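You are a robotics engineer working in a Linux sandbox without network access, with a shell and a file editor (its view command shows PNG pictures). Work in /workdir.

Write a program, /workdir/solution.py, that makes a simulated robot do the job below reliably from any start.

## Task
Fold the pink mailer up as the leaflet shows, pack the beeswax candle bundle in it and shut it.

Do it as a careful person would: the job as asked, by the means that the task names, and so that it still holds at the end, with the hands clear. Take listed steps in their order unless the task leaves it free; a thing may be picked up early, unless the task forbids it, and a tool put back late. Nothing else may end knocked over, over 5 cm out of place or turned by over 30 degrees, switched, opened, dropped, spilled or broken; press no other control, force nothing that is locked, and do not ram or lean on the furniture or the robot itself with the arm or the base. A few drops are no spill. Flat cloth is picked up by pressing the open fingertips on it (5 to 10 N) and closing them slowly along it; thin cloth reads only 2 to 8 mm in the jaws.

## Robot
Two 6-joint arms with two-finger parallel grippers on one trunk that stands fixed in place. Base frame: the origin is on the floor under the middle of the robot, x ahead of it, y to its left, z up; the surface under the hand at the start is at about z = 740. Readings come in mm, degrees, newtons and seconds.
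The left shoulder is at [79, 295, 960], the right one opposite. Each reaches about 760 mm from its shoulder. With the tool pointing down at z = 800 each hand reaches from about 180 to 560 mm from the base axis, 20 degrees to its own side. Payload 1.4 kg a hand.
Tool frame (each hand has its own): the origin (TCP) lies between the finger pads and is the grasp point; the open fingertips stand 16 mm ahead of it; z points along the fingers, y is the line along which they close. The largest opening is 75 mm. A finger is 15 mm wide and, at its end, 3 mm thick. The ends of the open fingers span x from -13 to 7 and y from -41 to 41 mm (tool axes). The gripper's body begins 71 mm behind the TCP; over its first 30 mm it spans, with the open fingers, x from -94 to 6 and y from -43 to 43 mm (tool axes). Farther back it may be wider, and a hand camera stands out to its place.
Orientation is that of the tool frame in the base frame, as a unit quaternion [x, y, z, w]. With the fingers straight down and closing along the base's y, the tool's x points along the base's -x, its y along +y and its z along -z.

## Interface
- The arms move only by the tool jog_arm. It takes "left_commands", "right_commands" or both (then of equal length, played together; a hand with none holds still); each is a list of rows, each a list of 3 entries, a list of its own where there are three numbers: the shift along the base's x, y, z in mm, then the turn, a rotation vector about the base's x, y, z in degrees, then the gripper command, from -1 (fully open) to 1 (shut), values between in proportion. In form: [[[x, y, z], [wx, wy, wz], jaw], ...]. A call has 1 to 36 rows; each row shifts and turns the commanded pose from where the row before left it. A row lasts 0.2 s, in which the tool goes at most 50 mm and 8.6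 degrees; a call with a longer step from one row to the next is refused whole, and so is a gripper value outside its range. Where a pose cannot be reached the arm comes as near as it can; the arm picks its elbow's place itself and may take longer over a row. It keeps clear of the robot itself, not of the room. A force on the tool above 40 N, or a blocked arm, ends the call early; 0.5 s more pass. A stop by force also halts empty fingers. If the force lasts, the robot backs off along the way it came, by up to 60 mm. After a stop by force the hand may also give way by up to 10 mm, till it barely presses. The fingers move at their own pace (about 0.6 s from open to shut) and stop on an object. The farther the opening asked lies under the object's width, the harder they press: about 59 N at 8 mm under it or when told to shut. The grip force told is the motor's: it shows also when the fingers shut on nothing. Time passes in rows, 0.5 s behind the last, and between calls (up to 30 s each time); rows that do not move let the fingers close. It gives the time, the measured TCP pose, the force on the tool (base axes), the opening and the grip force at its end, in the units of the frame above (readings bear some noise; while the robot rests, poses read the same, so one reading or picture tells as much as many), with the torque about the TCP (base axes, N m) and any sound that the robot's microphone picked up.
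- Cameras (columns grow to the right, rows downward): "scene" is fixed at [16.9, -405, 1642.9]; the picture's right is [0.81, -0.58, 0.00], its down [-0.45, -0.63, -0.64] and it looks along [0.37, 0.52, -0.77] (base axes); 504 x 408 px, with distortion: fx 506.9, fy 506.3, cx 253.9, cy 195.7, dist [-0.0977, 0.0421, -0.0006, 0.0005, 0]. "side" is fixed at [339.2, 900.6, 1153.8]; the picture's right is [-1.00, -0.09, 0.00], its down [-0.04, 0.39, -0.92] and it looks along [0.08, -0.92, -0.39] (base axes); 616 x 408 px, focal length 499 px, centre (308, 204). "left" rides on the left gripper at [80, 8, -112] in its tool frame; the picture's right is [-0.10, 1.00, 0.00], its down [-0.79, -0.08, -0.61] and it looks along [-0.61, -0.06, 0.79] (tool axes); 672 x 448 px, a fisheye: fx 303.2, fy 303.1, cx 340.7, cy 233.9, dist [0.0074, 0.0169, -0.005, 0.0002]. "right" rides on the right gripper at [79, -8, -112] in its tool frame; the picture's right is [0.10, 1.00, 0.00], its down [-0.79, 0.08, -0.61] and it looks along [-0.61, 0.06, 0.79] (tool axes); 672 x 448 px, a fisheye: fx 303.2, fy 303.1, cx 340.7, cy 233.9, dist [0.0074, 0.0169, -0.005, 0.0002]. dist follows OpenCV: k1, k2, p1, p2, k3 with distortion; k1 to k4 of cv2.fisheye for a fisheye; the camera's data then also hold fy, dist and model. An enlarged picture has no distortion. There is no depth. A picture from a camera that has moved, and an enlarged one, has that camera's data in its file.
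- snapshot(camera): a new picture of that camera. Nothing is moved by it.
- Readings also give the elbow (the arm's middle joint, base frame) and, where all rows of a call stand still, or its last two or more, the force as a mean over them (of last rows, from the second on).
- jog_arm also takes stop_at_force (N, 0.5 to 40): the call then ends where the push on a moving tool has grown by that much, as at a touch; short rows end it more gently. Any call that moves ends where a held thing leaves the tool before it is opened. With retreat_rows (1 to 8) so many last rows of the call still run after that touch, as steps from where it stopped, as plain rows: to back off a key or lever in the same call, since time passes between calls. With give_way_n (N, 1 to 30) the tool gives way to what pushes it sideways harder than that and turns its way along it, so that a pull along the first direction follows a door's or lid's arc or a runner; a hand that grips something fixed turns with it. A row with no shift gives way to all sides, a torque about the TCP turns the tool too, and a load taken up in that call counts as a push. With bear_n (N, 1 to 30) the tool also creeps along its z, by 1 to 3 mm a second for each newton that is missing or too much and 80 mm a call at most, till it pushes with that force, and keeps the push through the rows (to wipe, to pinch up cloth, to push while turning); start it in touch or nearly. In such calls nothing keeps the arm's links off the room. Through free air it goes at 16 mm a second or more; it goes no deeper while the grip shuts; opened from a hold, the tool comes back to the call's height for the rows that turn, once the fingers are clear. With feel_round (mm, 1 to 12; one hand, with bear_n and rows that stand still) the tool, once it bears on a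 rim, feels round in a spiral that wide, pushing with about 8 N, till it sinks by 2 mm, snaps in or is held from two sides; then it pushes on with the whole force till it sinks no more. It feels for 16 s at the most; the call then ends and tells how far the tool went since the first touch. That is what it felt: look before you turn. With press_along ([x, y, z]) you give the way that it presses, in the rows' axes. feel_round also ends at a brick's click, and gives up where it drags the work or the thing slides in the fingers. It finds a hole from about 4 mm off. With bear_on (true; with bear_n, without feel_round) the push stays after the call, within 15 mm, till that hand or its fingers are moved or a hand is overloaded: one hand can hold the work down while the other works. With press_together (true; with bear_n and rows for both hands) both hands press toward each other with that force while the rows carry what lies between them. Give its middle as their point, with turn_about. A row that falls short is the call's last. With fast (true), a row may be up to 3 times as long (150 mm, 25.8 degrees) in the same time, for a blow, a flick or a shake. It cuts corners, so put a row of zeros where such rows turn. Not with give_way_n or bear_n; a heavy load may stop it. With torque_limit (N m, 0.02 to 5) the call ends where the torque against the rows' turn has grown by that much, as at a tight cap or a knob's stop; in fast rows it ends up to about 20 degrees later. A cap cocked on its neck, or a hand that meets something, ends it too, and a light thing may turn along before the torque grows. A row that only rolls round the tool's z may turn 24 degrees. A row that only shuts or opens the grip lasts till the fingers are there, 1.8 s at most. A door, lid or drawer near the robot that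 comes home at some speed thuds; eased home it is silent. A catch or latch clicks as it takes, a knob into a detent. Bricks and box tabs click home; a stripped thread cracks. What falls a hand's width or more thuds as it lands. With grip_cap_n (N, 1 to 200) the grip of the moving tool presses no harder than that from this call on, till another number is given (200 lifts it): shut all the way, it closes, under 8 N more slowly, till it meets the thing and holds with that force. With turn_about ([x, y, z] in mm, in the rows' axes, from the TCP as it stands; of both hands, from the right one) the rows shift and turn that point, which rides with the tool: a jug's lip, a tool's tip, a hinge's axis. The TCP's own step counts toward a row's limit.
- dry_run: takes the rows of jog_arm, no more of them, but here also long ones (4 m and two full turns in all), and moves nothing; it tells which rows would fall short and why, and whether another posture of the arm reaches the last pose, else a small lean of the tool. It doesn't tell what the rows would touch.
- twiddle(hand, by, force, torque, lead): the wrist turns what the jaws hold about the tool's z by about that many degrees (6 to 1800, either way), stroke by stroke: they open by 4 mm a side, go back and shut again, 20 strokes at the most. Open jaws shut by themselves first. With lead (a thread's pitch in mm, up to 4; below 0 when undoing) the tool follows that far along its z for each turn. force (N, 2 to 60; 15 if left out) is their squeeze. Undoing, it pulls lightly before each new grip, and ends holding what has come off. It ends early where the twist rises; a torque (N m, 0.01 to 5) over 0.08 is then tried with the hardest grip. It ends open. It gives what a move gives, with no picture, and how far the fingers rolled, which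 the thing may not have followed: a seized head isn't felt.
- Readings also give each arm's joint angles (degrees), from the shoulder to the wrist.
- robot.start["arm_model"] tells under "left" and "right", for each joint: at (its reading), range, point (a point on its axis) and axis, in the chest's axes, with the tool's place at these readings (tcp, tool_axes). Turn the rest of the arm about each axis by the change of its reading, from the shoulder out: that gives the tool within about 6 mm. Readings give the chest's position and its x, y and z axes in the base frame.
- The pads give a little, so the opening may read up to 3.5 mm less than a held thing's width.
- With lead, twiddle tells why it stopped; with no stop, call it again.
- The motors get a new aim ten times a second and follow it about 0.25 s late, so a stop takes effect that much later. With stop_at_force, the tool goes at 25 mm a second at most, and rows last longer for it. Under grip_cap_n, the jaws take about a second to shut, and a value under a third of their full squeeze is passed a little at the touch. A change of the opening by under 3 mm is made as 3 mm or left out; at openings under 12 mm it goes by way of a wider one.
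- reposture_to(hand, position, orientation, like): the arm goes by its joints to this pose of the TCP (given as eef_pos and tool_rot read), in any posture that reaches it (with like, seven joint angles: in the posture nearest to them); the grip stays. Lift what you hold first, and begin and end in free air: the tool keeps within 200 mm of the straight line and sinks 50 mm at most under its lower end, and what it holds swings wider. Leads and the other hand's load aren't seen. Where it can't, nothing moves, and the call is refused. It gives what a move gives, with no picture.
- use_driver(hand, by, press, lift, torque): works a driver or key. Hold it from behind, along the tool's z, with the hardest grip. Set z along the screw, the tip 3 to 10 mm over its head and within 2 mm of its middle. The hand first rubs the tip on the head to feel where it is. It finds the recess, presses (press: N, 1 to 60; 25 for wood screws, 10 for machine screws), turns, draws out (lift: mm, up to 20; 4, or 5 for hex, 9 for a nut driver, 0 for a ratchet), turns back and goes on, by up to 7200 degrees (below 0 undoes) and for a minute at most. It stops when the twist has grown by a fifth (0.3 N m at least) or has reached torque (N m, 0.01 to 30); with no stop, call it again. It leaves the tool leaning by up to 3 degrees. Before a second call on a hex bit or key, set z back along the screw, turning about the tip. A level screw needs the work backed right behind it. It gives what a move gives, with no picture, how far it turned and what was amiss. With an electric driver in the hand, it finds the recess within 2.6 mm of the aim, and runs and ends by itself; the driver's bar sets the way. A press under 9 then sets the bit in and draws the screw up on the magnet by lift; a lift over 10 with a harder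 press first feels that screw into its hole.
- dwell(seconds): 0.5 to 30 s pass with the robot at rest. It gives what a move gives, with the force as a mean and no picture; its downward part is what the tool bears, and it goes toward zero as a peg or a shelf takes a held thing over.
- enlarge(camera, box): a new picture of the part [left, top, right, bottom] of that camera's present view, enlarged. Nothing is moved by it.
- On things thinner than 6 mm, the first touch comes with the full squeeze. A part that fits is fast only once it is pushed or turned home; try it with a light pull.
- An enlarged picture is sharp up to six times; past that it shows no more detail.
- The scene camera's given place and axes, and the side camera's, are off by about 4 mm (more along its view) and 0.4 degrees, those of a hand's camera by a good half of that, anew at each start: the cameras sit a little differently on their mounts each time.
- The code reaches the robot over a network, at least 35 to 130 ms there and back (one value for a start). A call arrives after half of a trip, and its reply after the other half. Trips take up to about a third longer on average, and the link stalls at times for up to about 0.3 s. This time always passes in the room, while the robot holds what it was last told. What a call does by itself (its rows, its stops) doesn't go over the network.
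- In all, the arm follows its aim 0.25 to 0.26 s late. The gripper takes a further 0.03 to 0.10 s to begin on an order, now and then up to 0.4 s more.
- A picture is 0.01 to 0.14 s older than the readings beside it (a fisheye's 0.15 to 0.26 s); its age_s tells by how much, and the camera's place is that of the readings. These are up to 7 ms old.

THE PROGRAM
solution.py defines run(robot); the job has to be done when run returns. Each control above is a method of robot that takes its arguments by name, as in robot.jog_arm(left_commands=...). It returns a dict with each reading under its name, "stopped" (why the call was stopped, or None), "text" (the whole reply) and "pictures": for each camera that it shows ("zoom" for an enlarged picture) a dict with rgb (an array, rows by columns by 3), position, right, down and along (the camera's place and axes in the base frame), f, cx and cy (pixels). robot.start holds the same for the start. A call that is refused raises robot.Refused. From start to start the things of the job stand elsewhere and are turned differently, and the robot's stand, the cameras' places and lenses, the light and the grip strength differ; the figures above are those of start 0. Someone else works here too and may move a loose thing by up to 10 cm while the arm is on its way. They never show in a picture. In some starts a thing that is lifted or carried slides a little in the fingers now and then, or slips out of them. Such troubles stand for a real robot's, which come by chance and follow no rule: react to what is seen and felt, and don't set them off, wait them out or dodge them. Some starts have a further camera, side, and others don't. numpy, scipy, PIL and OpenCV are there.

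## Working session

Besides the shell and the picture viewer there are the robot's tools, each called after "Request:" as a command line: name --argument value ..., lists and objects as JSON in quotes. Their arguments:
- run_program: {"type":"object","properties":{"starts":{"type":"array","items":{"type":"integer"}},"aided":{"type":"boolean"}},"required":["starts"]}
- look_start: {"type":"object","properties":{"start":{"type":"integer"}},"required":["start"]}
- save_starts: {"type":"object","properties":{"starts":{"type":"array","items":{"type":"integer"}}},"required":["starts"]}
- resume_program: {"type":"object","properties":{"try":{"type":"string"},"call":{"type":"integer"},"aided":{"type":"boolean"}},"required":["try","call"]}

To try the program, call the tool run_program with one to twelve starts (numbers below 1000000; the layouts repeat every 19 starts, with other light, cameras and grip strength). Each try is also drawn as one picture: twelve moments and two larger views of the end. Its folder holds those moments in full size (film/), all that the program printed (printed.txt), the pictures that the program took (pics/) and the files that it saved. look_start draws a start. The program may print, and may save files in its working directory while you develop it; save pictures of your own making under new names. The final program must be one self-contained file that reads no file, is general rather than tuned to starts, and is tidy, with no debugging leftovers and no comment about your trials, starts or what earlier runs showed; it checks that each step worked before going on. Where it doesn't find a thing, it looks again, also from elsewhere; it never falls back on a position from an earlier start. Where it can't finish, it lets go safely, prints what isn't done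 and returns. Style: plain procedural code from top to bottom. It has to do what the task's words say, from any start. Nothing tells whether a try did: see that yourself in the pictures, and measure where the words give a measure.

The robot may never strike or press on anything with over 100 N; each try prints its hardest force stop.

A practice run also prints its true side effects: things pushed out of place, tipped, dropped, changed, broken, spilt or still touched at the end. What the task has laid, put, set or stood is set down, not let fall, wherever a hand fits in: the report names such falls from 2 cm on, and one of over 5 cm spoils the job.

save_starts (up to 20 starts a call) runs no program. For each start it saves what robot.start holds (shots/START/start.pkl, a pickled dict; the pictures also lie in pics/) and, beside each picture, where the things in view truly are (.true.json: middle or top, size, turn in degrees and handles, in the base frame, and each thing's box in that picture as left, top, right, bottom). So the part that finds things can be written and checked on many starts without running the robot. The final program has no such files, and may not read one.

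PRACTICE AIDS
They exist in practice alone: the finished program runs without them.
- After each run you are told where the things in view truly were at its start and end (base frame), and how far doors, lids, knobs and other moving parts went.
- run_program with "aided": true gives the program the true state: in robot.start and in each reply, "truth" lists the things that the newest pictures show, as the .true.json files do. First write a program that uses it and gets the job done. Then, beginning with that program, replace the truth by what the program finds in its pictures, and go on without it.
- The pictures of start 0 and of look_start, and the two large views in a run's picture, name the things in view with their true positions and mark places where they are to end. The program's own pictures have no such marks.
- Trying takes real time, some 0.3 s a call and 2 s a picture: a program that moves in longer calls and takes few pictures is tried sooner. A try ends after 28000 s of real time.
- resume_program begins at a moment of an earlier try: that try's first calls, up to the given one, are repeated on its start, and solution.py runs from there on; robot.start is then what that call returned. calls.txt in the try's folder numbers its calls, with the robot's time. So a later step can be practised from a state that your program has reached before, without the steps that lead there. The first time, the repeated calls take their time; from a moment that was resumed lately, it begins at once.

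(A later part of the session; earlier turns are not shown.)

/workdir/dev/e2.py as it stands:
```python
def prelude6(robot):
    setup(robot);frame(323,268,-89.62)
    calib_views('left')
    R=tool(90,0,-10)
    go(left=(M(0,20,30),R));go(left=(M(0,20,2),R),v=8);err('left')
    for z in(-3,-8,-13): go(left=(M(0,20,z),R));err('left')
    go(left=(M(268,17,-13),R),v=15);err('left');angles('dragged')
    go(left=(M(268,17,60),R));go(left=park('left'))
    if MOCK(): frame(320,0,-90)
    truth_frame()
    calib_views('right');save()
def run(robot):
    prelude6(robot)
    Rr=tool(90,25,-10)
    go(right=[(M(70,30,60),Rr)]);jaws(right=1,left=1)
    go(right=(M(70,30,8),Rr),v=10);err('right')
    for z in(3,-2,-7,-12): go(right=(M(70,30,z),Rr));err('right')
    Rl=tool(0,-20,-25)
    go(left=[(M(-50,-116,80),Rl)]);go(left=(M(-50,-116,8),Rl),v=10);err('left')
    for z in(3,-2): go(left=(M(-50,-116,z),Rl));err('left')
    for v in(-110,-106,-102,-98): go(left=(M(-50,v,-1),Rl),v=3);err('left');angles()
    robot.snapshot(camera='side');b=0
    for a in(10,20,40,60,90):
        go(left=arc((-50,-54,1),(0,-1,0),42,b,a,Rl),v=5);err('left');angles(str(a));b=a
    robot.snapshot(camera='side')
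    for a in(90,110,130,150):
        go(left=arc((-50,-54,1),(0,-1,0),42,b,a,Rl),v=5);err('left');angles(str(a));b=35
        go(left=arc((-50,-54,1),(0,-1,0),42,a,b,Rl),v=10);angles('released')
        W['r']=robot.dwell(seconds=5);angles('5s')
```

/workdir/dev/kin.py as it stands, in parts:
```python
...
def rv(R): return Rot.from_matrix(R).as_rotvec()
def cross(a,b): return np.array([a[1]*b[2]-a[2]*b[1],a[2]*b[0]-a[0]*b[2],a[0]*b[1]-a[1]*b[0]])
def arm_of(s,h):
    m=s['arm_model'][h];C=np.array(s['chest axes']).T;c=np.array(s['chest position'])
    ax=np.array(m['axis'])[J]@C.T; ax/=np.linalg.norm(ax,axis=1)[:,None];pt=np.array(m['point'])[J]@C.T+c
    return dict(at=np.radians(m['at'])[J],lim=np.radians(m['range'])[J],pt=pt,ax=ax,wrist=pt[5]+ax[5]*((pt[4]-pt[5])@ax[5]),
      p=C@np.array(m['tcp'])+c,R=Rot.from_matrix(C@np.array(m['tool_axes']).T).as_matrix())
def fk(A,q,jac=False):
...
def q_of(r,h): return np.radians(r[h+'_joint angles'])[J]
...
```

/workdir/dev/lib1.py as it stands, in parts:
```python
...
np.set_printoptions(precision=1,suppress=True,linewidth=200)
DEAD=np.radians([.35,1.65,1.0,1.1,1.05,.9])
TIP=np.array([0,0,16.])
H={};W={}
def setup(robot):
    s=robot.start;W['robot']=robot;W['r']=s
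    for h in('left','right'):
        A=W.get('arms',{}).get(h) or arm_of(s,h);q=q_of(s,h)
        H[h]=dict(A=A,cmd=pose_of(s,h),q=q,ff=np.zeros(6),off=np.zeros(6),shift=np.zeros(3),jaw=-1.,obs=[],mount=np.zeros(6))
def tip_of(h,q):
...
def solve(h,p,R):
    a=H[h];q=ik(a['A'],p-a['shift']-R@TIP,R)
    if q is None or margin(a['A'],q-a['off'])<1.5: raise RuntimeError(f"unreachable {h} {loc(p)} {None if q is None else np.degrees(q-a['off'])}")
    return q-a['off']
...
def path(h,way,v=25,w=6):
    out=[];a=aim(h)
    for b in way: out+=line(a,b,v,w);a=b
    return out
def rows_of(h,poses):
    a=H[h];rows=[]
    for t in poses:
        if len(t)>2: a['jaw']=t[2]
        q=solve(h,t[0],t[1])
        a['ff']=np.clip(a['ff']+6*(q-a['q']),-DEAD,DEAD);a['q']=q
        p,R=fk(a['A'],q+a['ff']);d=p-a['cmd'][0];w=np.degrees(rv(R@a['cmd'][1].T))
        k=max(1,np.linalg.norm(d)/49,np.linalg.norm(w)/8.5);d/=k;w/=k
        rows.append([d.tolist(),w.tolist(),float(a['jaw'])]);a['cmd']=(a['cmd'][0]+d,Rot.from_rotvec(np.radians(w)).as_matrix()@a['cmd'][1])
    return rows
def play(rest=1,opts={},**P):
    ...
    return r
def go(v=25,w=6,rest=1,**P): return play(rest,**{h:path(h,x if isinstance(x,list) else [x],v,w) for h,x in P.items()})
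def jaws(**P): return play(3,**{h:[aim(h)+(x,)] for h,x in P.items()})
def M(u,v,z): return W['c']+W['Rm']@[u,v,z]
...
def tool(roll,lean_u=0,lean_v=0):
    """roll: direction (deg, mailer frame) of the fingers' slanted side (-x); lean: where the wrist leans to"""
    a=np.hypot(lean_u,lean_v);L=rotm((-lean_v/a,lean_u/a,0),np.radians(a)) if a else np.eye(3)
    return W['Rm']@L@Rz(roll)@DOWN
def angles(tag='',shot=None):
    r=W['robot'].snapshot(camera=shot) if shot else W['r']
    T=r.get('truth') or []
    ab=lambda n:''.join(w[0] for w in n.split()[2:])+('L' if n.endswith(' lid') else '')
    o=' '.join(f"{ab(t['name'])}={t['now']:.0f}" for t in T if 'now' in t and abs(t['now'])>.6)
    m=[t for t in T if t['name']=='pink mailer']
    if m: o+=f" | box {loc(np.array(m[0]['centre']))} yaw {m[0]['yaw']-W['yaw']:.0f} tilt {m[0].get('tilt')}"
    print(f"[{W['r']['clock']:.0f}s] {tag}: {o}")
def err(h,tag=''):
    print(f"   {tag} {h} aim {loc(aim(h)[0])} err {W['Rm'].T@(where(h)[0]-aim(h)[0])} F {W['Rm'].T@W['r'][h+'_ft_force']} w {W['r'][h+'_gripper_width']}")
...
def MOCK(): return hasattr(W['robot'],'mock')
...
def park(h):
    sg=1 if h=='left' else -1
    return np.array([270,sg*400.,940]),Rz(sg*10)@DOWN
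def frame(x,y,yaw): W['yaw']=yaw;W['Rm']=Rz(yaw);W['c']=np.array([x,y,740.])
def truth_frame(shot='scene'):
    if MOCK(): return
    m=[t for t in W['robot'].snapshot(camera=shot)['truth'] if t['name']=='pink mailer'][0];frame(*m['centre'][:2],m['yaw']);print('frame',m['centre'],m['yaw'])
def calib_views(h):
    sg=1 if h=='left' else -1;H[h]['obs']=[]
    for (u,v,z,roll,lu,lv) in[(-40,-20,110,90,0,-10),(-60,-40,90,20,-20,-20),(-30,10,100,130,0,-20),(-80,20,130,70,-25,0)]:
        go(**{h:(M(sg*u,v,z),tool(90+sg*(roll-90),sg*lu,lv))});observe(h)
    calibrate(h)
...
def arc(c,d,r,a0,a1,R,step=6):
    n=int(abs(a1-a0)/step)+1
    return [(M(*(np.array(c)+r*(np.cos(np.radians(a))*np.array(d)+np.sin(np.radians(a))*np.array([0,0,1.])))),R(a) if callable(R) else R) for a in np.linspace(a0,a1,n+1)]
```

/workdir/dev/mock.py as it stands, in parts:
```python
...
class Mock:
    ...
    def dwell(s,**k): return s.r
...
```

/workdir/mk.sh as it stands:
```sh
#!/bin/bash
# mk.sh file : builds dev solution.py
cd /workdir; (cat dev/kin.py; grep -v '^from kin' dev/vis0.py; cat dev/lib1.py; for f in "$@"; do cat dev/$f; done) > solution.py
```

```bash
cd /workdir/dev; cat > an3.py <<'E'
import pickle
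from kin import *
np.set_printoptions(precision=2,suppress=True,linewidth=200)
def grav(A,q):
    p,R,Jm,P=fk(A,q,True);tau=np.zeros(6)
    for k,x,m in [(1,(P[1]+P[2])/2,1.5),(2,(P[2]+P[3])/2,1.0),(3,P[4],.45),(4,P[5],.4),(5,p+R@[-44,0,-110],.7)]:
        for j in range(k+1): tau[j]+=Jm[3:,j]@np.cross((x-P[j])/1000,[0,0,-9.81*m])
    return tau
for st,h in[(13,'left'),(13,'right'),(16,'left'),(16,'right'),(3,'right')]:
    D=pickle.load(open(f'fit{st}.pkl','rb'));A=arm_of(D['start'],h);L=[d for d in D['log'] if d['h']==h]
    E=np.degrees([q_of(d['r'],h)-d['qc'] for d in L]);dq=np.array([d['qc']-d['q0'] for d in L]);T=np.array([grav(A,d['qc']) for d in L])
    o=''
    for j in(1,2,3,4):
        m=(abs(dq[:,j])>.07)&(abs(E[:,j])<3);S=np.sign(dq[m,j]);t=T[m,j]
        X=np.c_[-S,-S*abs(t),t];x=np.linalg.lstsq(X,E[m,j],rcond=None)[0]
        o+=f' J{j+1} {x} r{(X@x-E[m,j]).std():.2f} t{abs(t).min():.1f}-{abs(t).max():.1f}'
    print(st,h[0],o)
E
python3 an3.py
```

```text
13 l  J2 [0.24 0.14 0.04] r0.14 t5.4-11.8 J3 [-0.05  0.23  0.03] r0.14 t4.5-5.7 J4 [1.24 0.13 0.21] r0.11 t0.0-0.9 J5 [ 0.89 -0.1   0.42] r0.11 t0.0-0.2
13 r  J2 [0.59 0.1  0.03] r0.36 t5.6-13.9 J3 [ 2.05 -0.15  0.06] r0.33 t5.2-6.0 J4 [ 1.11 -0.1   0.2 ] r0.42 t0.2-1.0 J5 [ 0.93  0.46 -0.02] r0.13 t0.0-0.3
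16 l  J2 [0.73 0.12 0.03] r0.17 t5.0-12.3 J3 [0.94 0.01 0.04] r0.29 t4.7-5.7 J4 [ 1.03 -0.01 -0.04] r0.27 t0.0-1.0 J5 [ 1.22 -0.58  0.73] r0.15 t0.0-0.3
16 r  J2 [0.81 0.07 0.01] r0.23 t5.6-13.0 J3 [-0.78  0.32  0.03] r0.41 t4.7-5.9 J4 [0.97 0.08 0.21] r0.25 t0.1-1.0 J5 [1.04 0.05 0.35] r0.08 t0.0-0.3
3 r  J2 [1.13 0.07 0.02] r0.32 t5.6-13.2 J3 [-0.89  0.32  0.05] r0.53 t4.9-5.9 J4 [0.99 0.04 0.06] r0.38 t0.0-1.0 J5 [ 0.97  0.49 -0.18] r0.15 t0.0-0.3
```

```bash
cd /workdir
python3 - <<'E'
s=open('/workdir/dev/lib1.py').read()
s=s.replace("DEAD=np.radians([.35,1.65,1.0,1.1,1.05,.9])","""def grav(A,q):
    p,R,Jm,P=fk(A,q,True);tau=np.zeros(6)
    for k,x,m in [(1,(P[1]+P[2])/2,1.5),(2,(P[2]+P[3])/2,1.0),(3,P[4],.45),(4,P[5],.4),(5,p+R@[-44,0,-110],.7)]:
        tau[:k+1]+=(Jm[3:].T*np.cross(x-P,[0,0,-.00981*m])).sum(1)[:k+1]
    return tau
def lead(a):
    tau=grav(a['A'],a['q']);d=np.array([.33,.55,.1,1.0,1.0,.9])+np.array([0,.11,.175,.05,0,0])*abs(tau)+a['more']
    return np.radians(d*a['way']-np.array([0,.03,.04,.15,.25,0])*tau+a['bias'])""")
s=s.replace("ff=np.zeros(6),","way=np.zeros(6),more=np.zeros(6),bias=np.zeros(6),")
s=s.replace("a['ff']=np.clip(a['ff']+6*(q-a['q']),-DEAD,DEAD);a['q']=q","a['way']=np.clip(a['way']+np.degrees(q-a['q'])*np.array([12,4,5,5,5,5]),-1,1);a['q']=q")
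s=s.replace("q+a['ff']","q+lead(a)")
s=s.replace("def go(v=25,w=6,rest=1,**P): return play(rest,**{h:path(h,x if isinstance(x,list) else [x],v,w) for h,x in P.items()})",
"""def go(v=25,w=6,rest=1,free=False,**P):
    r=play(rest,**{h:path(h,x if isinstance(x,list) else [x],v,w) for h,x in P.items()})
    if free and not MOCK():
        for h in P:
            a=H[h];e=np.clip(np.degrees(a['q']-q_of(r,h)),-.8,.8)*(abs(a['way'])>.99);a['more']+=.25*e*a['way'];a['bias']+=.15*e
    return r""")
s=s.replace("go(**{h:(M(sg*u,v,z),tool(90+sg*(roll-90),sg*lu,lv))})","go(free=True,rest=2,**{h:(M(sg*u,v,z),tool(90+sg*(roll-90),sg*lu,lv))})")
open('/workdir/dev/lib1.py','w').write(s)
s=open('/workdir/dev/e2.py').read()
s=s.replace("""go(left=(M(0,20,30),R));go(left=(M(0,20,2),R),v=8);err('left')
    for z in(-3,-8,-13): go(left=(M(0,20,z),R));err('left')
    go(left=(M(268,17,-13),R),v=15)""","""go(left=(M(0,20,30),R),free=True);go(left=(M(0,20,10),R),v=5,free=True);err('left')
    go(left=(M(0,20,-3),R),v=3);err('left')
    go(left=(M(283,17,-3),R),v=15)""").replace("M(268,17,60)","M(270,17,60)").replace("(3,-2,-7,-12)","(3,-2,-5)").replace("(M(-50,-116,8),Rl),v=10","(M(-50,-116,8),Rl),v=8,free=True").replace("(M(70,30,8),Rr),v=10","(M(70,30,10),Rr),v=8,free=True").replace("in(3,-2): go(left","in(3,0): go(left").replace("M(-50,v,-1)","M(-50,v,0)")
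open('/workdir/dev/e2.py','w').write(s)
E
./mk.sh e2.py; python3 dev/mock.py 6
```

```text
Traceback (most recent call last):
  File "/workdir/dev/mock.py", line 23, in <module>
    import solution
  File "/workdir/solution.py", line 115
    H[h]=dict(A=A,cmd=pose_of(s,h),q=q,way=np.zeros(6),more=np.zeros(6),bias=np.zeros(6),oway=np.zeros(6),more=np.zeros(6),bias=np.zeros(6),shift=np.zeros(3),jaw=-1.,obs=[],mount=np.zeros(6))
                                                                                                          ^^^^^^^^^^^^^^^^
SyntaxError: keyword argument repeated: more
```

Request:
run_program --starts '[6]' --aided true

```text
start 6: the program crashed; ended at 0 s after 0 calls; force stops 0; side effects: none; picture: runs/011_start6/film.png
truly, at the start (base frame, mm): pink mailer middle [323.0, 268.0, 741.0], turned -90.0 degrees; beeswax candle bundle middle [485.0, -208.0, 757.0], turned -54.0 degrees; pink mailer inside top [327.0, 268.0, 743.0], turned -90.0 degrees; pink mailer front wall middle [244.0, 267.0, 741.0], turned to 0.0 degrees (shut 90.0, open 0.0); pink mailer left front ear middle [244.0, 383.0, 741.0], turned to -0.0 degrees (shut 90.0, open 0.0); pink mailer left outer wall middle [322.0, 389.0, 741.0], turned to -0.0 degrees (shut 90.0, open 0.0); pink mailer back wall middle [403.0, 268.0, 741.0], turned to -0.0 degrees (shut 90.0, open 0.0); pink mailer right front ear middle [246.0, 151.0, 741.0], turned to -0.0 degrees (shut 90.0, open 0.0); pink mailer left wall top middle [322.0, 418.0, 741.0], turned to 0.0 degrees (shut 90.0, open 0.0); pink mailer right outer wall middle [324.0, 146.0, 741.0], turned to -0.0 degrees (shut 90.0, open 0.0); pink mailer left back ear middle [400.0, 384.0, 741.0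], turned to 0.0 degrees (shut 90.0, open 0.0); pink mailer left inner wall middle [322.0, 446.0, 741.0], turned to 0.0 degrees (shut 90.0, open 0.0); pink mailer right wall top middle [324.0, 117.0, 741.0], turned to 0.0 degrees (shut 90.0, open 0.0); pink mailer right back ear middle [402.0, 152.0, 741.0], turned to 0.0 degrees (shut 90.0, open 0.0); pink mailer right inner wall middle [324.0, 89.0, 741.0], turned to 0.0 degrees (shut 90.0, open 0.0); pink mailer lid middle [481.0, 269.0, 741.0], turned to -0.0 degrees (shut 90.0, open 0.0)
truly, at the end (base frame, mm): pink mailer middle [323.0, 268.0, 741.0], turned -90.0 degrees; beeswax candle bundle middle [485.0, -208.0, 757.0], turned -54.0 degrees; pink mailer inside top [327.0, 268.0, 743.0], turned -90.0 degrees; pink mailer front wall middle [244.0, 267.0, 741.0], turned to 0.0 degrees (shut 90.0, open 0.0); pink mailer left front ear middle [244.0, 383.0, 741.0], turned to -0.0 degrees (shut 90.0, open 0.0); pink mailer left outer wall middle [322.0, 389.0, 741.0], turned to -0.0 degrees (shut 90.0, open 0.0); pink mailer back wall middle [403.0, 268.0, 741.0], turned to -0.0 degrees (shut 90.0, open 0.0); pink mailer right front ear middle [246.0, 151.0, 741.0], turned to -0.0 degrees (shut 90.0, open 0.0); pink mailer left wall top middle [322.0, 418.0, 741.0], turned to 0.0 degrees (shut 90.0, open 0.0); pink mailer right outer wall middle [324.0, 146.0, 741.0], turned to -0.0 degrees (shut 90.0, open 0.0); pink mailer left back ear middle [400.0, 384.0, 741.0], turned to 0.0 degrees (shut 90.0, open 0.0); pink mailer left inner wall middle [322.0, 446.0, 741.0], turned to 0.0 degrees (shut 90.0, open 0.0); pink mailer right wall top middle [324.0, 117.0, 741.0], turned to 0.0 degrees (shut 90.0, open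 0.0); pink mailer right back ear middle [402.0, 152.0, 741.0], turned to 0.0 degrees (shut 90.0, open 0.0); pink mailer right inner wall middle [324.0, 89.0, 741.0], turned to 0.0 degrees (shut 90.0, open 0.0); pink mailer lid middle [481.0, 269.0, 741.0], turned to -0.0 degrees (shut 90.0, open 0.0)
truly, parts that move: pink mailer front wall turns from 90 (shut) to 0 (open) degrees: 0 at the start, 0 to 0 on the way, 0 at the end; pink mailer left front ear turns from 90 (shut) to 0 (open) degrees: -0 at the start, -0 to -0 on the way, -0 at the end; pink mailer left outer wall turns from 90 (shut) to 0 (open) degrees: -0 at the start, -0 to -0 on the way, -0 at the end; pink mailer back wall turns from 90 (shut) to 0 (open) degrees: -0 at the start, -0 to -0 on the way, -0 at the end; pink mailer right front ear turns from 90 (shut) to 0 (open) degrees: -0 at the start, -0 to -0 on the way, -0 at the end; pink mailer left wall top turns from 90 (shut) to 0 (open) degrees: 0 at the start, 0 to 0 on the way, 0 at the end; pink mailer right outer wall turns from 90 (shut) to 0 (open) degrees: -0 at the start, -0 to -0 on the way, -0 at the end; pink mailer left back ear turns from 90 (shut) to 0 (open) degrees: 0 at the start, 0 to 0 on the way, 0 at the end
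Traceback (most recent call last):
  File "solution.py", line 115
    H[h]=dict(A=A,cmd=pose_of(s,h),q=q,way=np.zeros(6),more=np.zeros(6),bias=np.zeros(6),oway=np.zeros(6),more=np.zeros(6),bias=np.zeros(6),shift=np.zeros(3),jaw=-1.,obs=[],mount=np.zeros(6))
                                                                                                          ^^^^^^^^^^^^^^^^
SyntaxError: keyword argument repeated: more
```

```bash
cd /workdir; head -70 runs/011*/printed.txt | cut -c1-200
```

```text
Traceback (most recent call last):
  File "solution.py", line 115
    H[h]=dict(A=A,cmd=pose_of(s,h),q=q,way=np.zeros(6),more=np.zeros(6),bias=np.zeros(6),oway=np.zeros(6),more=np.zeros(6),bias=np.zeros(6),shift=np.zeros(3),jaw=-1.,obs=[],mount=np.zeros(6))
                                                                                                          ^^^^^^^^^^^^^^^^
SyntaxError: keyword argument repeated: more
```

```bash
cd /workdir; sed -i 's/oway=np.zeros(6),more=np.zeros(6),bias=np.zeros(6),/off=np.zeros(6),/' dev/lib1.py; ./mk.sh e2.py; python3 dev/mock.py 6
```

```text
mock ok 105
```

Request:
run_program --starts '[6]' --aided true

```text
start 6: the program crashed; ended at 56 s after 21 calls; force stops 0; side effects: mailer right side is still touched; picture: runs/012_start6/film.png
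truly, at the start (base frame, mm): pink mailer middle [323.0, 268.0, 741.0], turned -90.0 degrees; beeswax candle bundle middle [485.0, -208.0, 757.0], turned -54.0 degrees; pink mailer inside top [327.0, 268.0, 743.0], turned -90.0 degrees; pink mailer front wall middle [244.0, 267.0, 741.0], turned to 0.0 degrees (shut 90.0, open 0.0); pink mailer left front ear middle [244.0, 383.0, 741.0], turned to -0.0 degrees (shut 90.0, open 0.0); pink mailer left outer wall middle [322.0, 389.0, 741.0], turned to -0.0 degrees (shut 90.0, open 0.0); pink mailer back wall middle [403.0, 268.0, 741.0], turned to -0.0 degrees (shut 90.0, open 0.0); pink mailer right front ear middle [246.0, 151.0, 741.0], turned to -0.0 degrees (shut 90.0, open 0.0); pink mailer left wall top middle [322.0, 418.0, 741.0], turned to 0.0 degrees (shut 90.0, open 0.0); pink mailer right outer wall middle [324.0, 146.0, 741.0], turned to -0.0 degrees (shut 90.0, open 0.0); pink mailer left back ear middle [400.0, 384.0, 741.0], turned to 0.0 degrees (shut 90.0, open 0.0); pink mailer left inner wall middle [322.0, 446.0, 741.0], turned to 0.0 degrees (shut 90.0, open 0.0); pink mailer right wall top middle [324.0, 117.0, 741.0], turned to 0.0 degrees (shut 90.0, open 0.0); pink mailer right back ear middle [402.0, 152.0, 741.0], turned to 0.0 degrees (shut 90.0, open 0.0); pink mailer right inner wall middle [324.0, 89.0, 741.0], turned to 0.0 degrees (shut 90.0, open 0.0); pink mailer lid middle [481.0, 269.0, 741.0], turned to -0.0 degrees (shut 90.0, open 0.0)
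truly, at the end (base frame, mm): pink mailer middle [321.0, 49.0, 741.0], turned -81.0 degrees; beeswax candle bundle middle [485.0, -208.0, 757.0], turned -54.0 degrees; pink mailer inside top [325.0, 49.0, 743.0], turned -81.0 degrees; pink mailer right outer wall middle [340.0, -71.0, 741.0], turned to -0.0 degrees (shut 90.0, open 0.0); pink mailer right wall top middle [344.0, -100.0, 741.0], turned to 0.0 degrees (shut 90.0, open 0.0); pink mailer right inner wall middle [349.0, -128.0, 742.0], turned to 0.0 degrees (shut 90.0, open 0.0); pink mailer right back ear middle [416.0, -54.0, 742.0], turned to 0.2 degrees (shut 90.0, open 0.0); pink mailer right front ear middle [262.0, -78.0, 742.0], turned to 0.2 degrees (shut 90.0, open 0.0); pink mailer back wall middle [400.0, 61.0, 741.0], turned to 0.0 degrees (shut 90.0, open 0.0); pink mailer right lid wing middle [494.0, -28.0, 742.0], turned to 0.2 degrees (shut 90.0, open 0.0); pink mailer front wall middle [243.0, 36.0, 742.0], turned to 0.2 degrees (shut 90.0, open 0.0); pink mailer left inner wall middle [293.0, 225.0, 742.0], turned to 0.0 degrees (shut 90.0, open 0.0); pink mailer left wall top middle [297.0, 197.0, 742.0], turned to -0.0 degrees (shut 90.0, open 0.0); pink mailer left front ear middle [226.0, 151.0, 742.0], turned to -0.0 degrees (shut 90.0, open 0.0); pink mailer left outer wall middle [302.0, 169.0, 742.0], turned to 0.0 degrees (shut 90.0, open 0.0); pink mailer lid middle [477.0, 73.0, 742.0], turned to 0.0 degrees (shut 90.0, open 0.0)
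truly, parts that move: pink mailer front wall turns from 90 (shut) to 0 (open) degrees: 0 at the start, 0 to 0.2 on the way, 0.2 at the end; pink mailer left front ear turns from 90 (shut) to 0 (open) degrees: -0 at the start, -0 to -0 on the way, -0 at the end; pink mailer left outer wall turns from 90 (shut) to 0 (open) degrees: -0 at the start, -0 to -0 on the way, 0 at the end; pink mailer back wall turns from 90 (shut) to 0 (open) degrees: -0 at the start, -0 to -0 on the way, 0 at the end; pink mailer right front ear turns from 90 (shut) to 0 (open) degrees: -0 at the start, -0 to 0.2 on the way, 0.2 at the end; pink mailer left wall top turns from 90 (shut) to 0 (open) degrees: 0 at the start, 0 to 0 on the way, -0 at the end; pink mailer right outer wall turns from 90 (shut) to 0 (open) degrees: -0 at the start, -0 to -0 on the way, -0 at the end; pink mailer left back ear turns from 90 (shut) to 0 (open) degrees: 0 at the start, 0 to 0 on the way, 0 at the end
    left aim [ 0. 20. 10.] err [-0.1 -0.9  0.4] F [-0.4 -0.9  2.6] w 74.9
    left aim [ 0. 20. -3.] err [-0.1 -0.6  7.2] F [-0.5 -1.6 11.2] w 74.9
    left aim [283.  17.  -3.] err [-2.2  9.6 10.8] F [-6.6 -1.8  4.5] w 74.9
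[23s] dragged:  | box [220.   -3.5   1. ] yaw 9 tilt 0
    right aim [70. 30. 10.] err [-1.4  1.   0.6] F [1.1 0.4 2.3] w 0.0
    right aim [70. 30.  3.] err [-1.7  1.5  0.4] F [ 1.  -0.5  1.2] w 0.0
    right aim [70. 30. -2.] err [-1.7  1.7  4.2] F [1.5 0.1 5.9] w 0.0
    right aim [70. 30. -5.] err [-2.1  2.4  7.4] F [ 2.5 -2.   8.4] w 0.0
  !! 55.8 ["left hand out of reach, approached as far as the arm can: row 10 (row 10: the arm would meet the robot's body; short by 14.0 mm and 3.0 degrees)"]
Traceback (most recent call last):
  File "solution.py", line 226, in run
    go(left=[(M(-50,-116,80),Rl)]);go(left=(M(-50,-116,8),Rl),v=8,free=True);err('left')
    ~~^^^^^^^^^^^^^^^^^^^^^^^^^^^^
  File "solution.py", line 152, in go
    r=play(rest,**{h:path(h,x if isinstance(x,list) else [x],v,w) for h,x in P.items()})
  File "solution.py", line 149, in play
    if r['stopped'] or 'out of reach' in r['text']: raise RuntimeError('stopped')
                                                    ^^^^^^^^^^^^^^^^^^^^^^^^^^^^^
RuntimeError: stopped
```

```bash
cd /workdir; head -70 runs/012*/printed.txt | cut -c1-200
```

```text
    left aim [ 0. 20. 10.] err [-0.1 -0.9  0.4] F [-0.4 -0.9  2.6] w 74.9
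    left aim [ 0. 20. -3.] err [-0.1 -0.6  7.2] F [-0.5 -1.6 11.2] w 74.9
    left aim [283.  17.  -3.] err [-2.2  9.6 10.8] F [-6.6 -1.8  4.5] w 74.9
[23s] dragged:  | box [220.   -3.5   1. ] yaw 9 tilt 0
    right aim [70. 30. 10.] err [-1.4  1.   0.6] F [1.1 0.4 2.3] w 0.0
    right aim [70. 30.  3.] err [-1.7  1.5  0.4] F [ 1.  -0.5  1.2] w 0.0
    right aim [70. 30. -2.] err [-1.7  1.7  4.2] F [1.5 0.1 5.9] w 0.0
    right aim [70. 30. -5.] err [-2.1  2.4  7.4] F [ 2.5 -2.   8.4] w 0.0
  !! 55.8 ["left hand out of reach, approached as far as the arm can: row 10 (row 10: the arm would meet the robot's body; short by 14.0 mm and 3.0 degrees)"]
Traceback (most recent call last):
  File "solution.py", line 226, in run
    go(left=[(M(-50,-116,80),Rl)]);go(left=(M(-50,-116,8),Rl),v=8,free=True);err('left')
    ~~^^^^^^^^^^^^^^^^^^^^^^^^^^^^
  File "solution.py", line 152, in go
    r=play(rest,**{h:path(h,x if isinstance(x,list) else [x],v,w) for h,x in P.items()})
  File "solution.py", line 149, in play
    if r['stopped'] or 'out of reach' in r['text']: raise RuntimeError('stopped')
                                                    ^^^^^^^^^^^^^^^^^^^^^^^^^^^^^
RuntimeError: stopped
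```

```bash
cd /workdir
python3 - <<'E'
s=open('/workdir/dev/e2.py').read()
s=s.replace("go(left=(M(0,20,-3),R),v=3)","go(left=(M(0,20,-6),R),v=3)").replace("M(283,17,-3),R),v=15","M(283,45,-6),R),v=10").replace("M(270,17,60)","M(270,45,60)").replace("frame(320,0,-90)","frame(345,10,-90)")
s=s.replace("Rl=tool(0,-20,-25)","""for l in(-25,-20,-15,-10,-5,0):
        Rl=tool(0,-20,l);a=H['left'];p,R=fk(a['A'],solve('left',M(-50,-116,3),Rl))
        t='' if MOCK() else robot.dry_run(left_commands=[[(p-a['cmd'][0]).tolist(),np.degrees(rv(R@a['cmd'][1].T)).tolist(),1]])['text']
        print(l,t[:150])
        if 'short' not in t: break
    Rl=tool(0,-20,l+3)""").replace("M(-50,-116,80)","M(-50,-100,50)")
open('/workdir/dev/e2.py','w').write(s)
E
./mk.sh e2.py; python3 dev/mock.py 6
```

```text
mock ok 106
```

Request:
run_program --starts '[6]' --aided true

```text
start 6: the program crashed; ended at 61 s after 22 calls; force stops 0; side effects: mailer right side is still touched; picture: runs/013_start6/film.png
truly, at the start (base frame, mm): pink mailer middle [323.0, 268.0, 741.0], turned -90.0 degrees; beeswax candle bundle middle [485.0, -208.0, 757.0], turned -54.0 degrees; pink mailer inside top [327.0, 268.0, 743.0], turned -90.0 degrees; pink mailer front wall middle [244.0, 267.0, 741.0], turned to 0.0 degrees (shut 90.0, open 0.0); pink mailer left front ear middle [244.0, 383.0, 741.0], turned to -0.0 degrees (shut 90.0, open 0.0); pink mailer left outer wall middle [322.0, 389.0, 741.0], turned to -0.0 degrees (shut 90.0, open 0.0); pink mailer back wall middle [403.0, 268.0, 741.0], turned to -0.0 degrees (shut 90.0, open 0.0); pink mailer right front ear middle [246.0, 151.0, 741.0], turned to -0.0 degrees (shut 90.0, open 0.0); pink mailer left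 wall top middle [322.0, 418.0, 741.0], turned to 0.0 degrees (shut 90.0, open 0.0); pink mailer right outer wall middle [324.0, 146.0, 741.0], turned to -0.0 degrees (shut 90.0, open 0.0); pink mailer left back ear middle [400.0, 384.0, 741.0], turned to 0.0 degrees (shut 90.0, open 0.0); pink mailer left inner wall middle [322.0, 446.0, 741.0], turned to 0.0 degrees (shut 90.0, open 0.0); pink mailer right wall top middle [324.0, 117.0, 741.0], turned to 0.0 degrees (shut 90.0, open 0.0); pink mailer right back ear middle [402.0, 152.0, 741.0], turned to 0.0 degrees (shut 90.0, open 0.0); pink mailer right inner wall middle [324.0, 89.0, 741.0], turned to 0.0 degrees (shut 90.0, open 0.0); pink mailer lid middle [481.0, 269.0, 741.0], turned to -0.0 degrees (shut 90.0, open 0.0)
truly, at the end (base frame, mm): pink mailer middle [346.0, 44.0, 741.0], turned -83.0 degrees; beeswax candle bundle middle [485.0, -208.0, 757.0], turned -54.0 degrees; pink mailer inside top [350.0, 45.0, 743.0], turned -83.0 degrees; pink mailer right outer wall middle [361.0, -76.0, 741.0], turned to 0.0 degrees (shut 90.0, open 0.0); pink mailer right wall top middle [365.0, -105.0, 741.0], turned to 0.0 degrees (shut 90.0, open 0.0); pink mailer right back ear middle [438.0, -61.0, 742.0], turned to 0.0 degrees (shut 90.0, open 0.0); pink mailer front wall middle [267.0, 34.0, 742.0], turned to 0.2 degrees (shut 90.0, open 0.0); pink mailer right inner wall middle [368.0, -133.0, 741.0], turned to 0.0 degrees (shut 90.0, open 0.0); pink mailer left front ear middle [254.0, 150.0, 742.0], turned to 0.4 degrees (shut 90.0, open 0.0); pink mailer right front ear middle [283.0, -80.0, 742.0], turned to 0.0 degrees (shut 90.0, open 0.0); pink mailer back wall middle [425.0, 54.0, 741.0], turned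 to 0.0 degrees (shut 90.0, open 0.0); pink mailer left outer wall middle [331.0, 165.0, 742.0], turned to 0.0 degrees (shut 90.0, open 0.0); pink mailer right lid wing middle [516.0, -38.0, 742.0], turned to 0.2 degrees (shut 90.0, open 0.0); pink mailer left wall top middle [327.0, 194.0, 742.0], turned to -0.0 degrees (shut 90.0, open 0.0); pink mailer left inner wall middle [324.0, 222.0, 742.0], turned to 0.0 degrees (shut 90.0, open 0.0); pink mailer lid middle [502.0, 64.0, 742.0], turned to -0.0 degrees (shut 90.0, open 0.0)
truly, parts that move: pink mailer front wall turns from 90 (shut) to 0 (open) degrees: 0 at the start, 0 to 0.2 on the way, 0.2 at the end; pink mailer left front ear turns from 90 (shut) to 0 (open) degrees: -0 at the start, -0 to 0.4 on the way, 0.4 at the end; pink mailer left outer wall turns from 90 (shut) to 0 (open) degrees: -0 at the start, -0 to -0 on the way, 0 at the end; pink mailer back wall turns from 90 (shut) to 0 (open) degrees: -0 at the start, -0 to -0 on the way, 0 at the end; pink mailer right front ear turns from 90 (shut) to 0 (open) degrees: -0 at the start, -0 to -0 on the way, 0 at the end; pink mailer left wall top turns from 90 (shut) to 0 (open) degrees: 0 at the start, 0 to 0 on the way, -0 at the end; pink mailer right outer wall turns from 90 (shut) to 0 (open) degrees: -0 at the start, -0 to 0.1 on the way, 0 at the end; pink mailer left back ear turns from 90 (shut) to 0 (open) degrees: 0 at the start, 0 to 0.4 on the way, 0.4 at the end
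    left aim [ 0. 20. 10.] err [0.1 0.4 1.4] F [-0.2 -0.4  2.6] w 74.9
    left aim [ 0. 20. -6.] err [-0.5  0.1  9.9] F [-0.6 -1.8 13.7] w 74.9
    left aim [283.  45.  -6.] err [-4.9  9.1 11.4] F [-5.5 -3.2  5.7] w 74.9
[26s] dragged:  | box [226.2  22.5   2. ] yaw 8 tilt 0
    right aim [70. 30. 10.] err [-0.8  0.7  0.2] F [0.5 0.7 2.5] w 0.0
    right aim [70. 30.  3.] err [-0.7  0.5  0.2] F [ 0.7 -0.   2.2] w 0.0
    right aim [70. 30. -2.] err [-1.1  1.3  4.2] F [ 0.9 -0.5  5.5] w 0.0
    right aim [70. 30. -5.] err [-1.3  1.7  7.3] F [ 3.  -2.   8.3] w 0.0
-25 
  !! 61.2 ["left hand out of reach, approached as far as the arm can: row 3 (row 3: the arm would meet the robot's body; short by 8.0 mm and 0.0 degrees)"]
Traceback (most recent call last):
  File "solution.py", line 231, in run
    go(left=[(M(-50,-100,50),Rl)]);go(left=(M(-50,-116,8),Rl),v=8,free=True);err('left')
                                   ~~^^^^^^^^^^^^^^^^^^^^^^^^^^^^^^^^^^^^^^^
  File "solution.py", line 152, in go
    r=play(rest,**{h:path(h,x if isinstance(x,list) else [x],v,w) for h,x in P.items()})
  File "solution.py", line 149, in play
    if r['stopped'] or 'out of reach' in r['text']: raise RuntimeError('stopped')
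                                                    ^^^^^^^^^^^^^^^^^^^^^^^^^^^^^
RuntimeError: stopped
```

```bash
cd /workdir; head -70 runs/013*/printed.txt | cut -c1-200
```

```text
    left aim [ 0. 20. 10.] err [0.1 0.4 1.4] F [-0.2 -0.4  2.6] w 74.9
    left aim [ 0. 20. -6.] err [-0.5  0.1  9.9] F [-0.6 -1.8 13.7] w 74.9
    left aim [283.  45.  -6.] err [-4.9  9.1 11.4] F [-5.5 -3.2  5.7] w 74.9
[26s] dragged:  | box [226.2  22.5   2. ] yaw 8 tilt 0
    right aim [70. 30. 10.] err [-0.8  0.7  0.2] F [0.5 0.7 2.5] w 0.0
    right aim [70. 30.  3.] err [-0.7  0.5  0.2] F [ 0.7 -0.   2.2] w 0.0
    right aim [70. 30. -2.] err [-1.1  1.3  4.2] F [ 0.9 -0.5  5.5] w 0.0
    right aim [70. 30. -5.] err [-1.3  1.7  7.3] F [ 3.  -2.   8.3] w 0.0
-25 
  !! 61.2 ["left hand out of reach, approached as far as the arm can: row 3 (row 3: the arm would meet the robot's body; short by 8.0 mm and 0.0 degrees)"]
Traceback (most recent call last):
  File "solution.py", line 231, in run
    go(left=[(M(-50,-100,50),Rl)]);go(left=(M(-50,-116,8),Rl),v=8,free=True);err('left')
                                   ~~^^^^^^^^^^^^^^^^^^^^^^^^^^^^^^^^^^^^^^^
  File "solution.py", line 152, in go
    r=play(rest,**{h:path(h,x if isinstance(x,list) else [x],v,w) for h,x in P.items()})
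  File "solution.py", line 149, in play
    if r['stopped'] or 'out of reach' in r['text']: raise RuntimeError('stopped')
                                                    ^^^^^^^^^^^^^^^^^^^^^^^^^^^^^
RuntimeError: stopped
```

```bash
cd /workdir; cat >> dev/lib1.py <<'E'
class Counted:
    def __init__(s,r,n): s.r=r;s.n=n
    def __getattr__(s,k):
        f=getattr(s.r,k)
        if not callable(f) or k=='Refused': return f
        def g(**a):
            s.n+=1;return f(**a)
        return g
def stages(robot,*S):
    import base64
    ck=pickle.loads(base64.b64decode(RESUME)) if RESUME else None
    robot=Counted(robot,ck[0] if ck else 0)
    if ck:
        H.update(ck[2]);W.update(ck[3]);W['robot']=robot;W['r']=robot.start if 'left_eef_pos' in robot.start and not MOCK() else W['r']
        if MOCK(): robot.r.P={h:H[h]['cmd'] for h in H};robot.r.r=dict(W['r'],truth=[])
        S=S[[f.__name__ for f in S].index(ck[1])+1:]
    else: setup(robot)
    for f in S:
        f()
        if not MOCK():
            pickle.dump((robot.n,f.__name__,H,{k:({a:b for a,b in v.items() if a!='pictures'} if k=='r' else v) for k,v in W.items() if k!='robot'}),open(f'ck_{f.__name__}.pkl','wb'));print(f'== {f.__name__} done, call {robot.n}')
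E
cat > mk.sh <<'E'
#!/bin/bash
# mk.sh file [checkpoint.pkl] : builds dev solution.py
cd /workdir; (cat dev/kin.py; grep -v '^from kin' dev/vis0.py; cat dev/lib1.py; echo "RESUME='$( [ -n "$2" ] && base64 -w0 $2)'"; cat dev/$1) > solution.py
[ -n "$2" ] && python3 -c "import pickle;print('resume at call',pickle.load(open('$2','rb'))[:2])"
python3 dev/mock.py ${ST:-6}
E
cat > dev/e2.py <<'E'
def pre():
    frame(323,268,-89.62)
    calib_views('left')
    R=tool(90,0,-10)
    go(left=(M(0,20,30),R),free=True);go(left=(M(0,20,10),R),v=5,free=True)
    go(left=(M(0,20,-6),R),v=3)
    go(left=(M(283,45,-6),R),v=10)
    go(left=(M(270,45,60),R));go(left=park('left'))
    if MOCK(): frame(346,44,-83)
    truth_frame()
    calib_views('right');jaws(right=1,left=1)
def hold():
    Rr=tool(90,25,-10)
    go(right=[(M(70,30,60),Rr)])
    go(right=(M(70,30,10),Rr),v=8,free=True)
    go(right=(M(70,30,-7),Rr),v=3);err('right')
def front():
    Rl=tool(0,-20,-10)
    go(left=[(M(-50,-100,50),Rl)]);go(left=(M(-50,-116,8),Rl),v=8,free=True);err('left')
    for z in(3,0): go(left=(M(-50,-116,z),Rl));err('left')
    for v in(-108,-102,-96): go(left=(M(-50,v,0),Rl),v=3);err('left');angles()
    b=0
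    for a in(10,20,40,60,90):
        go(left=arc((-50,-54,1),(0,-1,0),42,b,a,Rl),v=5);err('left');angles(str(a));b=a
    for a in(90,110,130,150):
        go(left=arc((-50,-54,1),(0,-1,0),42,b,a,Rl),v=5);err('left');angles(str(a));b=35
        go(left=arc((-50,-54,1),(0,-1,0),42,a,b,Rl),v=10);angles('released')
        W['r']=W['robot'].dwell(seconds=5);angles('5s')
def run(robot): stages(robot,pre,hold,front)
E
./mk.sh e2.py
```

```text
mock ok 104
```

Request:
run_program --starts '[6]' --aided true

```text
start 6: the program ran to its end; ended at 128 s after 42 calls; force stops 0; side effects: mailer is still touched; picture: runs/014_start6/film.png
truly, at the start (base frame, mm): pink mailer middle [323.0, 268.0, 741.0], turned -90.0 degrees; beeswax candle bundle middle [485.0, -208.0, 757.0], turned -54.0 degrees; pink mailer inside top [327.0, 268.0, 743.0], turned -90.0 degrees; pink mailer front wall middle [244.0, 267.0, 741.0], turned to 0.0 degrees (shut 90.0, open 0.0); pink mailer left front ear middle [244.0, 383.0, 741.0], turned to -0.0 degrees (shut 90.0, open 0.0); pink mailer left outer wall middle [322.0, 389.0, 741.0], turned to -0.0 degrees (shut 90.0, open 0.0); pink mailer back wall middle [403.0, 268.0, 741.0], turned to -0.0 degrees (shut 90.0, open 0.0); pink mailer right front ear middle [246.0, 151.0, 741.0], turned to -0.0 degrees (shut 90.0, open 0.0); pink mailer left wall top middle [322.0, 418.0, 741.0], turned to 0.0 degrees (shut 90.0, open 0.0); pink mailer right outer wall middle [324.0, 146.0, 741.0], turned to -0.0 degrees (shut 90.0, open 0.0); pink mailer left back ear middle [400.0, 384.0, 741.0], turned to 0.0 degrees (shut 90.0, open 0.0); pink mailer left inner wall middle [322.0, 446.0, 741.0], turned to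 0.0 degrees (shut 90.0, open 0.0); pink mailer right wall top middle [324.0, 117.0, 741.0], turned to 0.0 degrees (shut 90.0, open 0.0); pink mailer right back ear middle [402.0, 152.0, 741.0], turned to 0.0 degrees (shut 90.0, open 0.0); pink mailer right inner wall middle [324.0, 89.0, 741.0], turned to 0.0 degrees (shut 90.0, open 0.0); pink mailer lid middle [481.0, 269.0, 741.0], turned to -0.0 degrees (shut 90.0, open 0.0)
truly, at the end (base frame, mm): pink mailer middle [351.0, 44.0, 741.0], turned -83.0 degrees; beeswax candle bundle middle [485.0, -208.0, 757.0], turned -54.0 degrees; pink mailer inside top [355.0, 45.0, 743.0], turned -83.0 degrees; pink mailer right outer wall middle [366.0, -76.0, 742.0], turned to 0.0 degrees (shut 90.0, open 0.0); pink mailer left front ear middle [259.0, 150.0, 742.0], turned to -0.0 degrees (shut 90.0, open 0.0); pink mailer right back ear middle [443.0, -61.0, 742.0], turned to 0.1 degrees (shut 90.0, open 0.0); pink mailer front wall middle [273.0, 34.0, 742.0], turned to 0.0 degrees (shut 90.0, open 0.0); pink mailer right wall top middle [370.0, -105.0, 742.0], turned to -0.0 degrees (shut 90.0, open 0.0); pink mailer back wall middle [430.0, 54.0, 741.0], turned to 0.0 degrees (shut 90.0, open 0.0); pink mailer right inner wall middle [373.0, -133.0, 742.0], turned to -0.0 degrees (shut 90.0, open 0.0); pink mailer left outer wall middle [336.0, 165.0, 742.0], turned to 0.0 degrees (shut 90.0, open 0.0); pink mailer right front ear middle [288.0, -80.0, 742.0], turned to 0.0 degrees (shut 90.0, open 0.0); pink mailer left wall top middle [333.0, 193.0, 742.0], turned to -0.0 degrees (shut 90.0, open 0.0); pink mailer right lid wing middle [522.0, -38.0, 742.0], turned to 0.1 degrees (shut 90.0, open 0.0); pink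 mailer lid middle [508.0, 64.0, 742.0], turned to -0.0 degrees (shut 90.0, open 0.0); pink mailer left inner wall middle [329.0, 222.0, 742.0], turned to 0.0 degrees (shut 90.0, open 0.0)
truly, parts that move: pink mailer front wall turns from 90 (shut) to 0 (open) degrees: 0 at the start, 0 to 0.3 on the way, 0 at the end; pink mailer left front ear turns from 90 (shut) to 0 (open) degrees: -0 at the start, -0 to -0 on the way, -0 at the end; pink mailer left outer wall turns from 90 (shut) to 0 (open) degrees: -0 at the start, -0 to -0 on the way, 0 at the end; pink mailer back wall turns from 90 (shut) to 0 (open) degrees: -0 at the start, -0 to -0 on the way, 0 at the end; pink mailer right front ear turns from 90 (shut) to 0 (open) degrees: -0 at the start, -0 to -0 on the way, 0 at the end; pink mailer left wall top turns from 90 (shut) to 0 (open) degrees: 0 at the start, 0 to 0 on the way, -0 at the end; pink mailer right outer wall turns from 90 (shut) to 0 (open) degrees: -0 at the start, -0 to -0 on the way, 0 at the end; pink mailer left back ear turns from 90 (shut) to 0 (open) degrees: 0 at the start, 0 to 0.2 on the way, 0.2 at the end
    right aim [70. 30. -7.] err [-1.6  0.6  9.7] F [ 1.7 -1.7  7.9] w 0.0
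    left aim [ -50. -116.    8.] err [-2.1  1.6  0.4] F [-0.9  1.6  3.1] w 0.0
    left aim [ -50. -116.    3.] err [-3.   1.4  0.9] F [-0.9 -0.3  5.1] w 0.0
    left aim [ -50. -116.   -0.] err [-2.6  1.6  4. ] F [-1.8 -1.4 11.2] w 0.0
    left aim [ -50. -108.   -0.] err [-3.7 -5.3  3.3] F [-4.8 -7.6 15.8] w 0.0
[64s] :  | box [3.2 1.6 1. ] yaw 1 tilt 0
    left aim [ -50. -102.   -0.] err [ -3.3 -10.6   3.7] F [-4.7 -8.1 16.8] w 0.0
[65s] :  | box [3.2 1.6 1. ] yaw 1 tilt 0
    left aim [-50. -96.  -0.] err [ -4.  -16.    3.5] F [-6.1 -9.1 18.6] w 0.0
[67s] :  | box [3.2 1.6 1. ] yaw 1 tilt 0
    left aim [-50.  -95.4   8.3] err [ -4.  -12.9  -3. ] F [-0.7 -2.2 -3.6] w 0.0
[68s] 10:  | box [2.5 3.7 1. ] yaw 1 tilt 0
    left aim [-50.  -93.5  15.4] err [ 3.9 -3.8  0.5] F [ 0.8 -0.8 -2.9] w 0.0
[70s] 20:  | box [1.6 4.8 1. ] yaw 0 tilt 0
    left aim [-50.  -86.2  28. ] err [ 1.4 -2.5 -0.4] F [ 0.4 -0.9 -2.9] w 0.0
[71s] 40:  | box [1.6 4.8 1. ] yaw 0 tilt 0
    left aim [-50.  -75.   37.4] err [ 1.9 -1.4 -0.1] F [ 0.1 -0.7 -3.7] w 0.0
[73s] 60:  | box [1.6 4.8 1. ] yaw 0 tilt 0
    left aim [-50. -54.  43.] err [ 0.2  0.4 -1.1] F [-2.5 -3.   0.2] w 0.0
[75s] 90:  | box [1.6 4.8 1. ] yaw 0 tilt 0
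    left aim [-50. -54.  43.] err [-0.1  0.2 -1.2] F [-3.3 -2.6  0.6] w 0.0
[77s] 90:  | box [1.6 4.8 1. ] yaw 0 tilt 0
[80s] released:  | box [1.6 4.8 1. ] yaw 0 tilt 0
[85s] 5s:  | box [0.6 5.  1. ] yaw 0 tilt 0
    left aim [-50.  -39.6  40.5] err [-0.7  1.5  0.9] F [-1.9 -2.6  0.6] w 0.0
[89s] 110:  | box [0.6 5.  1. ] yaw 0 tilt 0
[92s] released:  | box [0.6 5.  1. ] yaw 0 tilt 0
[98s] 5s:  | box [0.6 5.  1. ] yaw 0 tilt 0
    left aim [-50.  -27.   33.2] err [-1.9 -2.  -1.8] F [-1.5 -3.4  2.2] w 0.0
[102s] 130:  | box [0.6 5.  1. ] yaw 0 tilt 0
[107s] released:  | box [0.6 5.  1. ] yaw 0 tilt 0
[112s] 5s:  | box [0.6 5.  1. ] yaw 0 tilt 0
    left aim [-50.  -17.6  22. ] err [-1.7 -2.3 -1.4] F [-1.5 -4.   1.1] w 0.0
[117s] 150:  | box [0.6 5.  1. ] yaw 0 tilt 0
[122s] released:  | box [0.6 5.  1. ] yaw 0 tilt 0
[128s] 5s:  | box [0.6 5.  1. ] yaw 0 tilt 0
```

```bash
cd /workdir; head -70 runs/014*/printed.txt | cut -c1-200
```

```text
    right aim [70. 30. -7.] err [-1.6  0.6  9.7] F [ 1.7 -1.7  7.9] w 0.0
    left aim [ -50. -116.    8.] err [-2.1  1.6  0.4] F [-0.9  1.6  3.1] w 0.0
    left aim [ -50. -116.    3.] err [-3.   1.4  0.9] F [-0.9 -0.3  5.1] w 0.0
    left aim [ -50. -116.   -0.] err [-2.6  1.6  4. ] F [-1.8 -1.4 11.2] w 0.0
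    left aim [ -50. -108.   -0.] err [-3.7 -5.3  3.3] F [-4.8 -7.6 15.8] w 0.0
[64s] :  | box [3.2 1.6 1. ] yaw 1 tilt 0
    left aim [ -50. -102.   -0.] err [ -3.3 -10.6   3.7] F [-4.7 -8.1 16.8] w 0.0
[65s] :  | box [3.2 1.6 1. ] yaw 1 tilt 0
    left aim [-50. -96.  -0.] err [ -4.  -16.    3.5] F [-6.1 -9.1 18.6] w 0.0
[67s] :  | box [3.2 1.6 1. ] yaw 1 tilt 0
    left aim [-50.  -95.4   8.3] err [ -4.  -12.9  -3. ] F [-0.7 -2.2 -3.6] w 0.0
[68s] 10:  | box [2.5 3.7 1. ] yaw 1 tilt 0
    left aim [-50.  -93.5  15.4] err [ 3.9 -3.8  0.5] F [ 0.8 -0.8 -2.9] w 0.0
[70s] 20:  | box [1.6 4.8 1. ] yaw 0 tilt 0
    left aim [-50.  -86.2  28. ] err [ 1.4 -2.5 -0.4] F [ 0.4 -0.9 -2.9] w 0.0
[71s] 40:  | box [1.6 4.8 1. ] yaw 0 tilt 0
    left aim [-50.  -75.   37.4] err [ 1.9 -1.4 -0.1] F [ 0.1 -0.7 -3.7] w 0.0
[73s] 60:  | box [1.6 4.8 1. ] yaw 0 tilt 0
    left aim [-50. -54.  43.] err [ 0.2  0.4 -1.1] F [-2.5 -3.   0.2] w 0.0
[75s] 90:  | box [1.6 4.8 1. ] yaw 0 tilt 0
    left aim [-50. -54.  43.] err [-0.1  0.2 -1.2] F [-3.3 -2.6  0.6] w 0.0
[77s] 90:  | box [1.6 4.8 1. ] yaw 0 tilt 0
[80s] released:  | box [1.6 4.8 1. ] yaw 0 tilt 0
[85s] 5s:  | box [0.6 5.  1. ] yaw 0 tilt 0
    left aim [-50.  -39.6  40.5] err [-0.7  1.5  0.9] F [-1.9 -2.6  0.6] w 0.0
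[89s] 110:  | box [0.6 5.  1. ] yaw 0 tilt 0
[92s] released:  | box [0.6 5.  1. ] yaw 0 tilt 0
[98s] 5s:  | box [0.6 5.  1. ] yaw 0 tilt 0
    left aim [-50.  -27.   33.2] err [-1.9 -2.  -1.8] F [-1.5 -3.4  2.2] w 0.0
[102s] 130:  | box [0.6 5.  1. ] yaw 0 tilt 0
[107s] released:  | box [0.6 5.  1. ] yaw 0 tilt 0
[112s] 5s:  | box [0.6 5.  1. ] yaw 0 tilt 0
    left aim [-50.  -17.6  22. ] err [-1.7 -2.3 -1.4] F [-1.5 -4.   1.1] w 0.0
[117s] 150:  | box [0.6 5.  1. ] yaw 0 tilt 0
[122s] released:  | box [0.6 5.  1. ] yaw 0 tilt 0
[128s] 5s:  | box [0.6 5.  1. ] yaw 0 tilt 0
```

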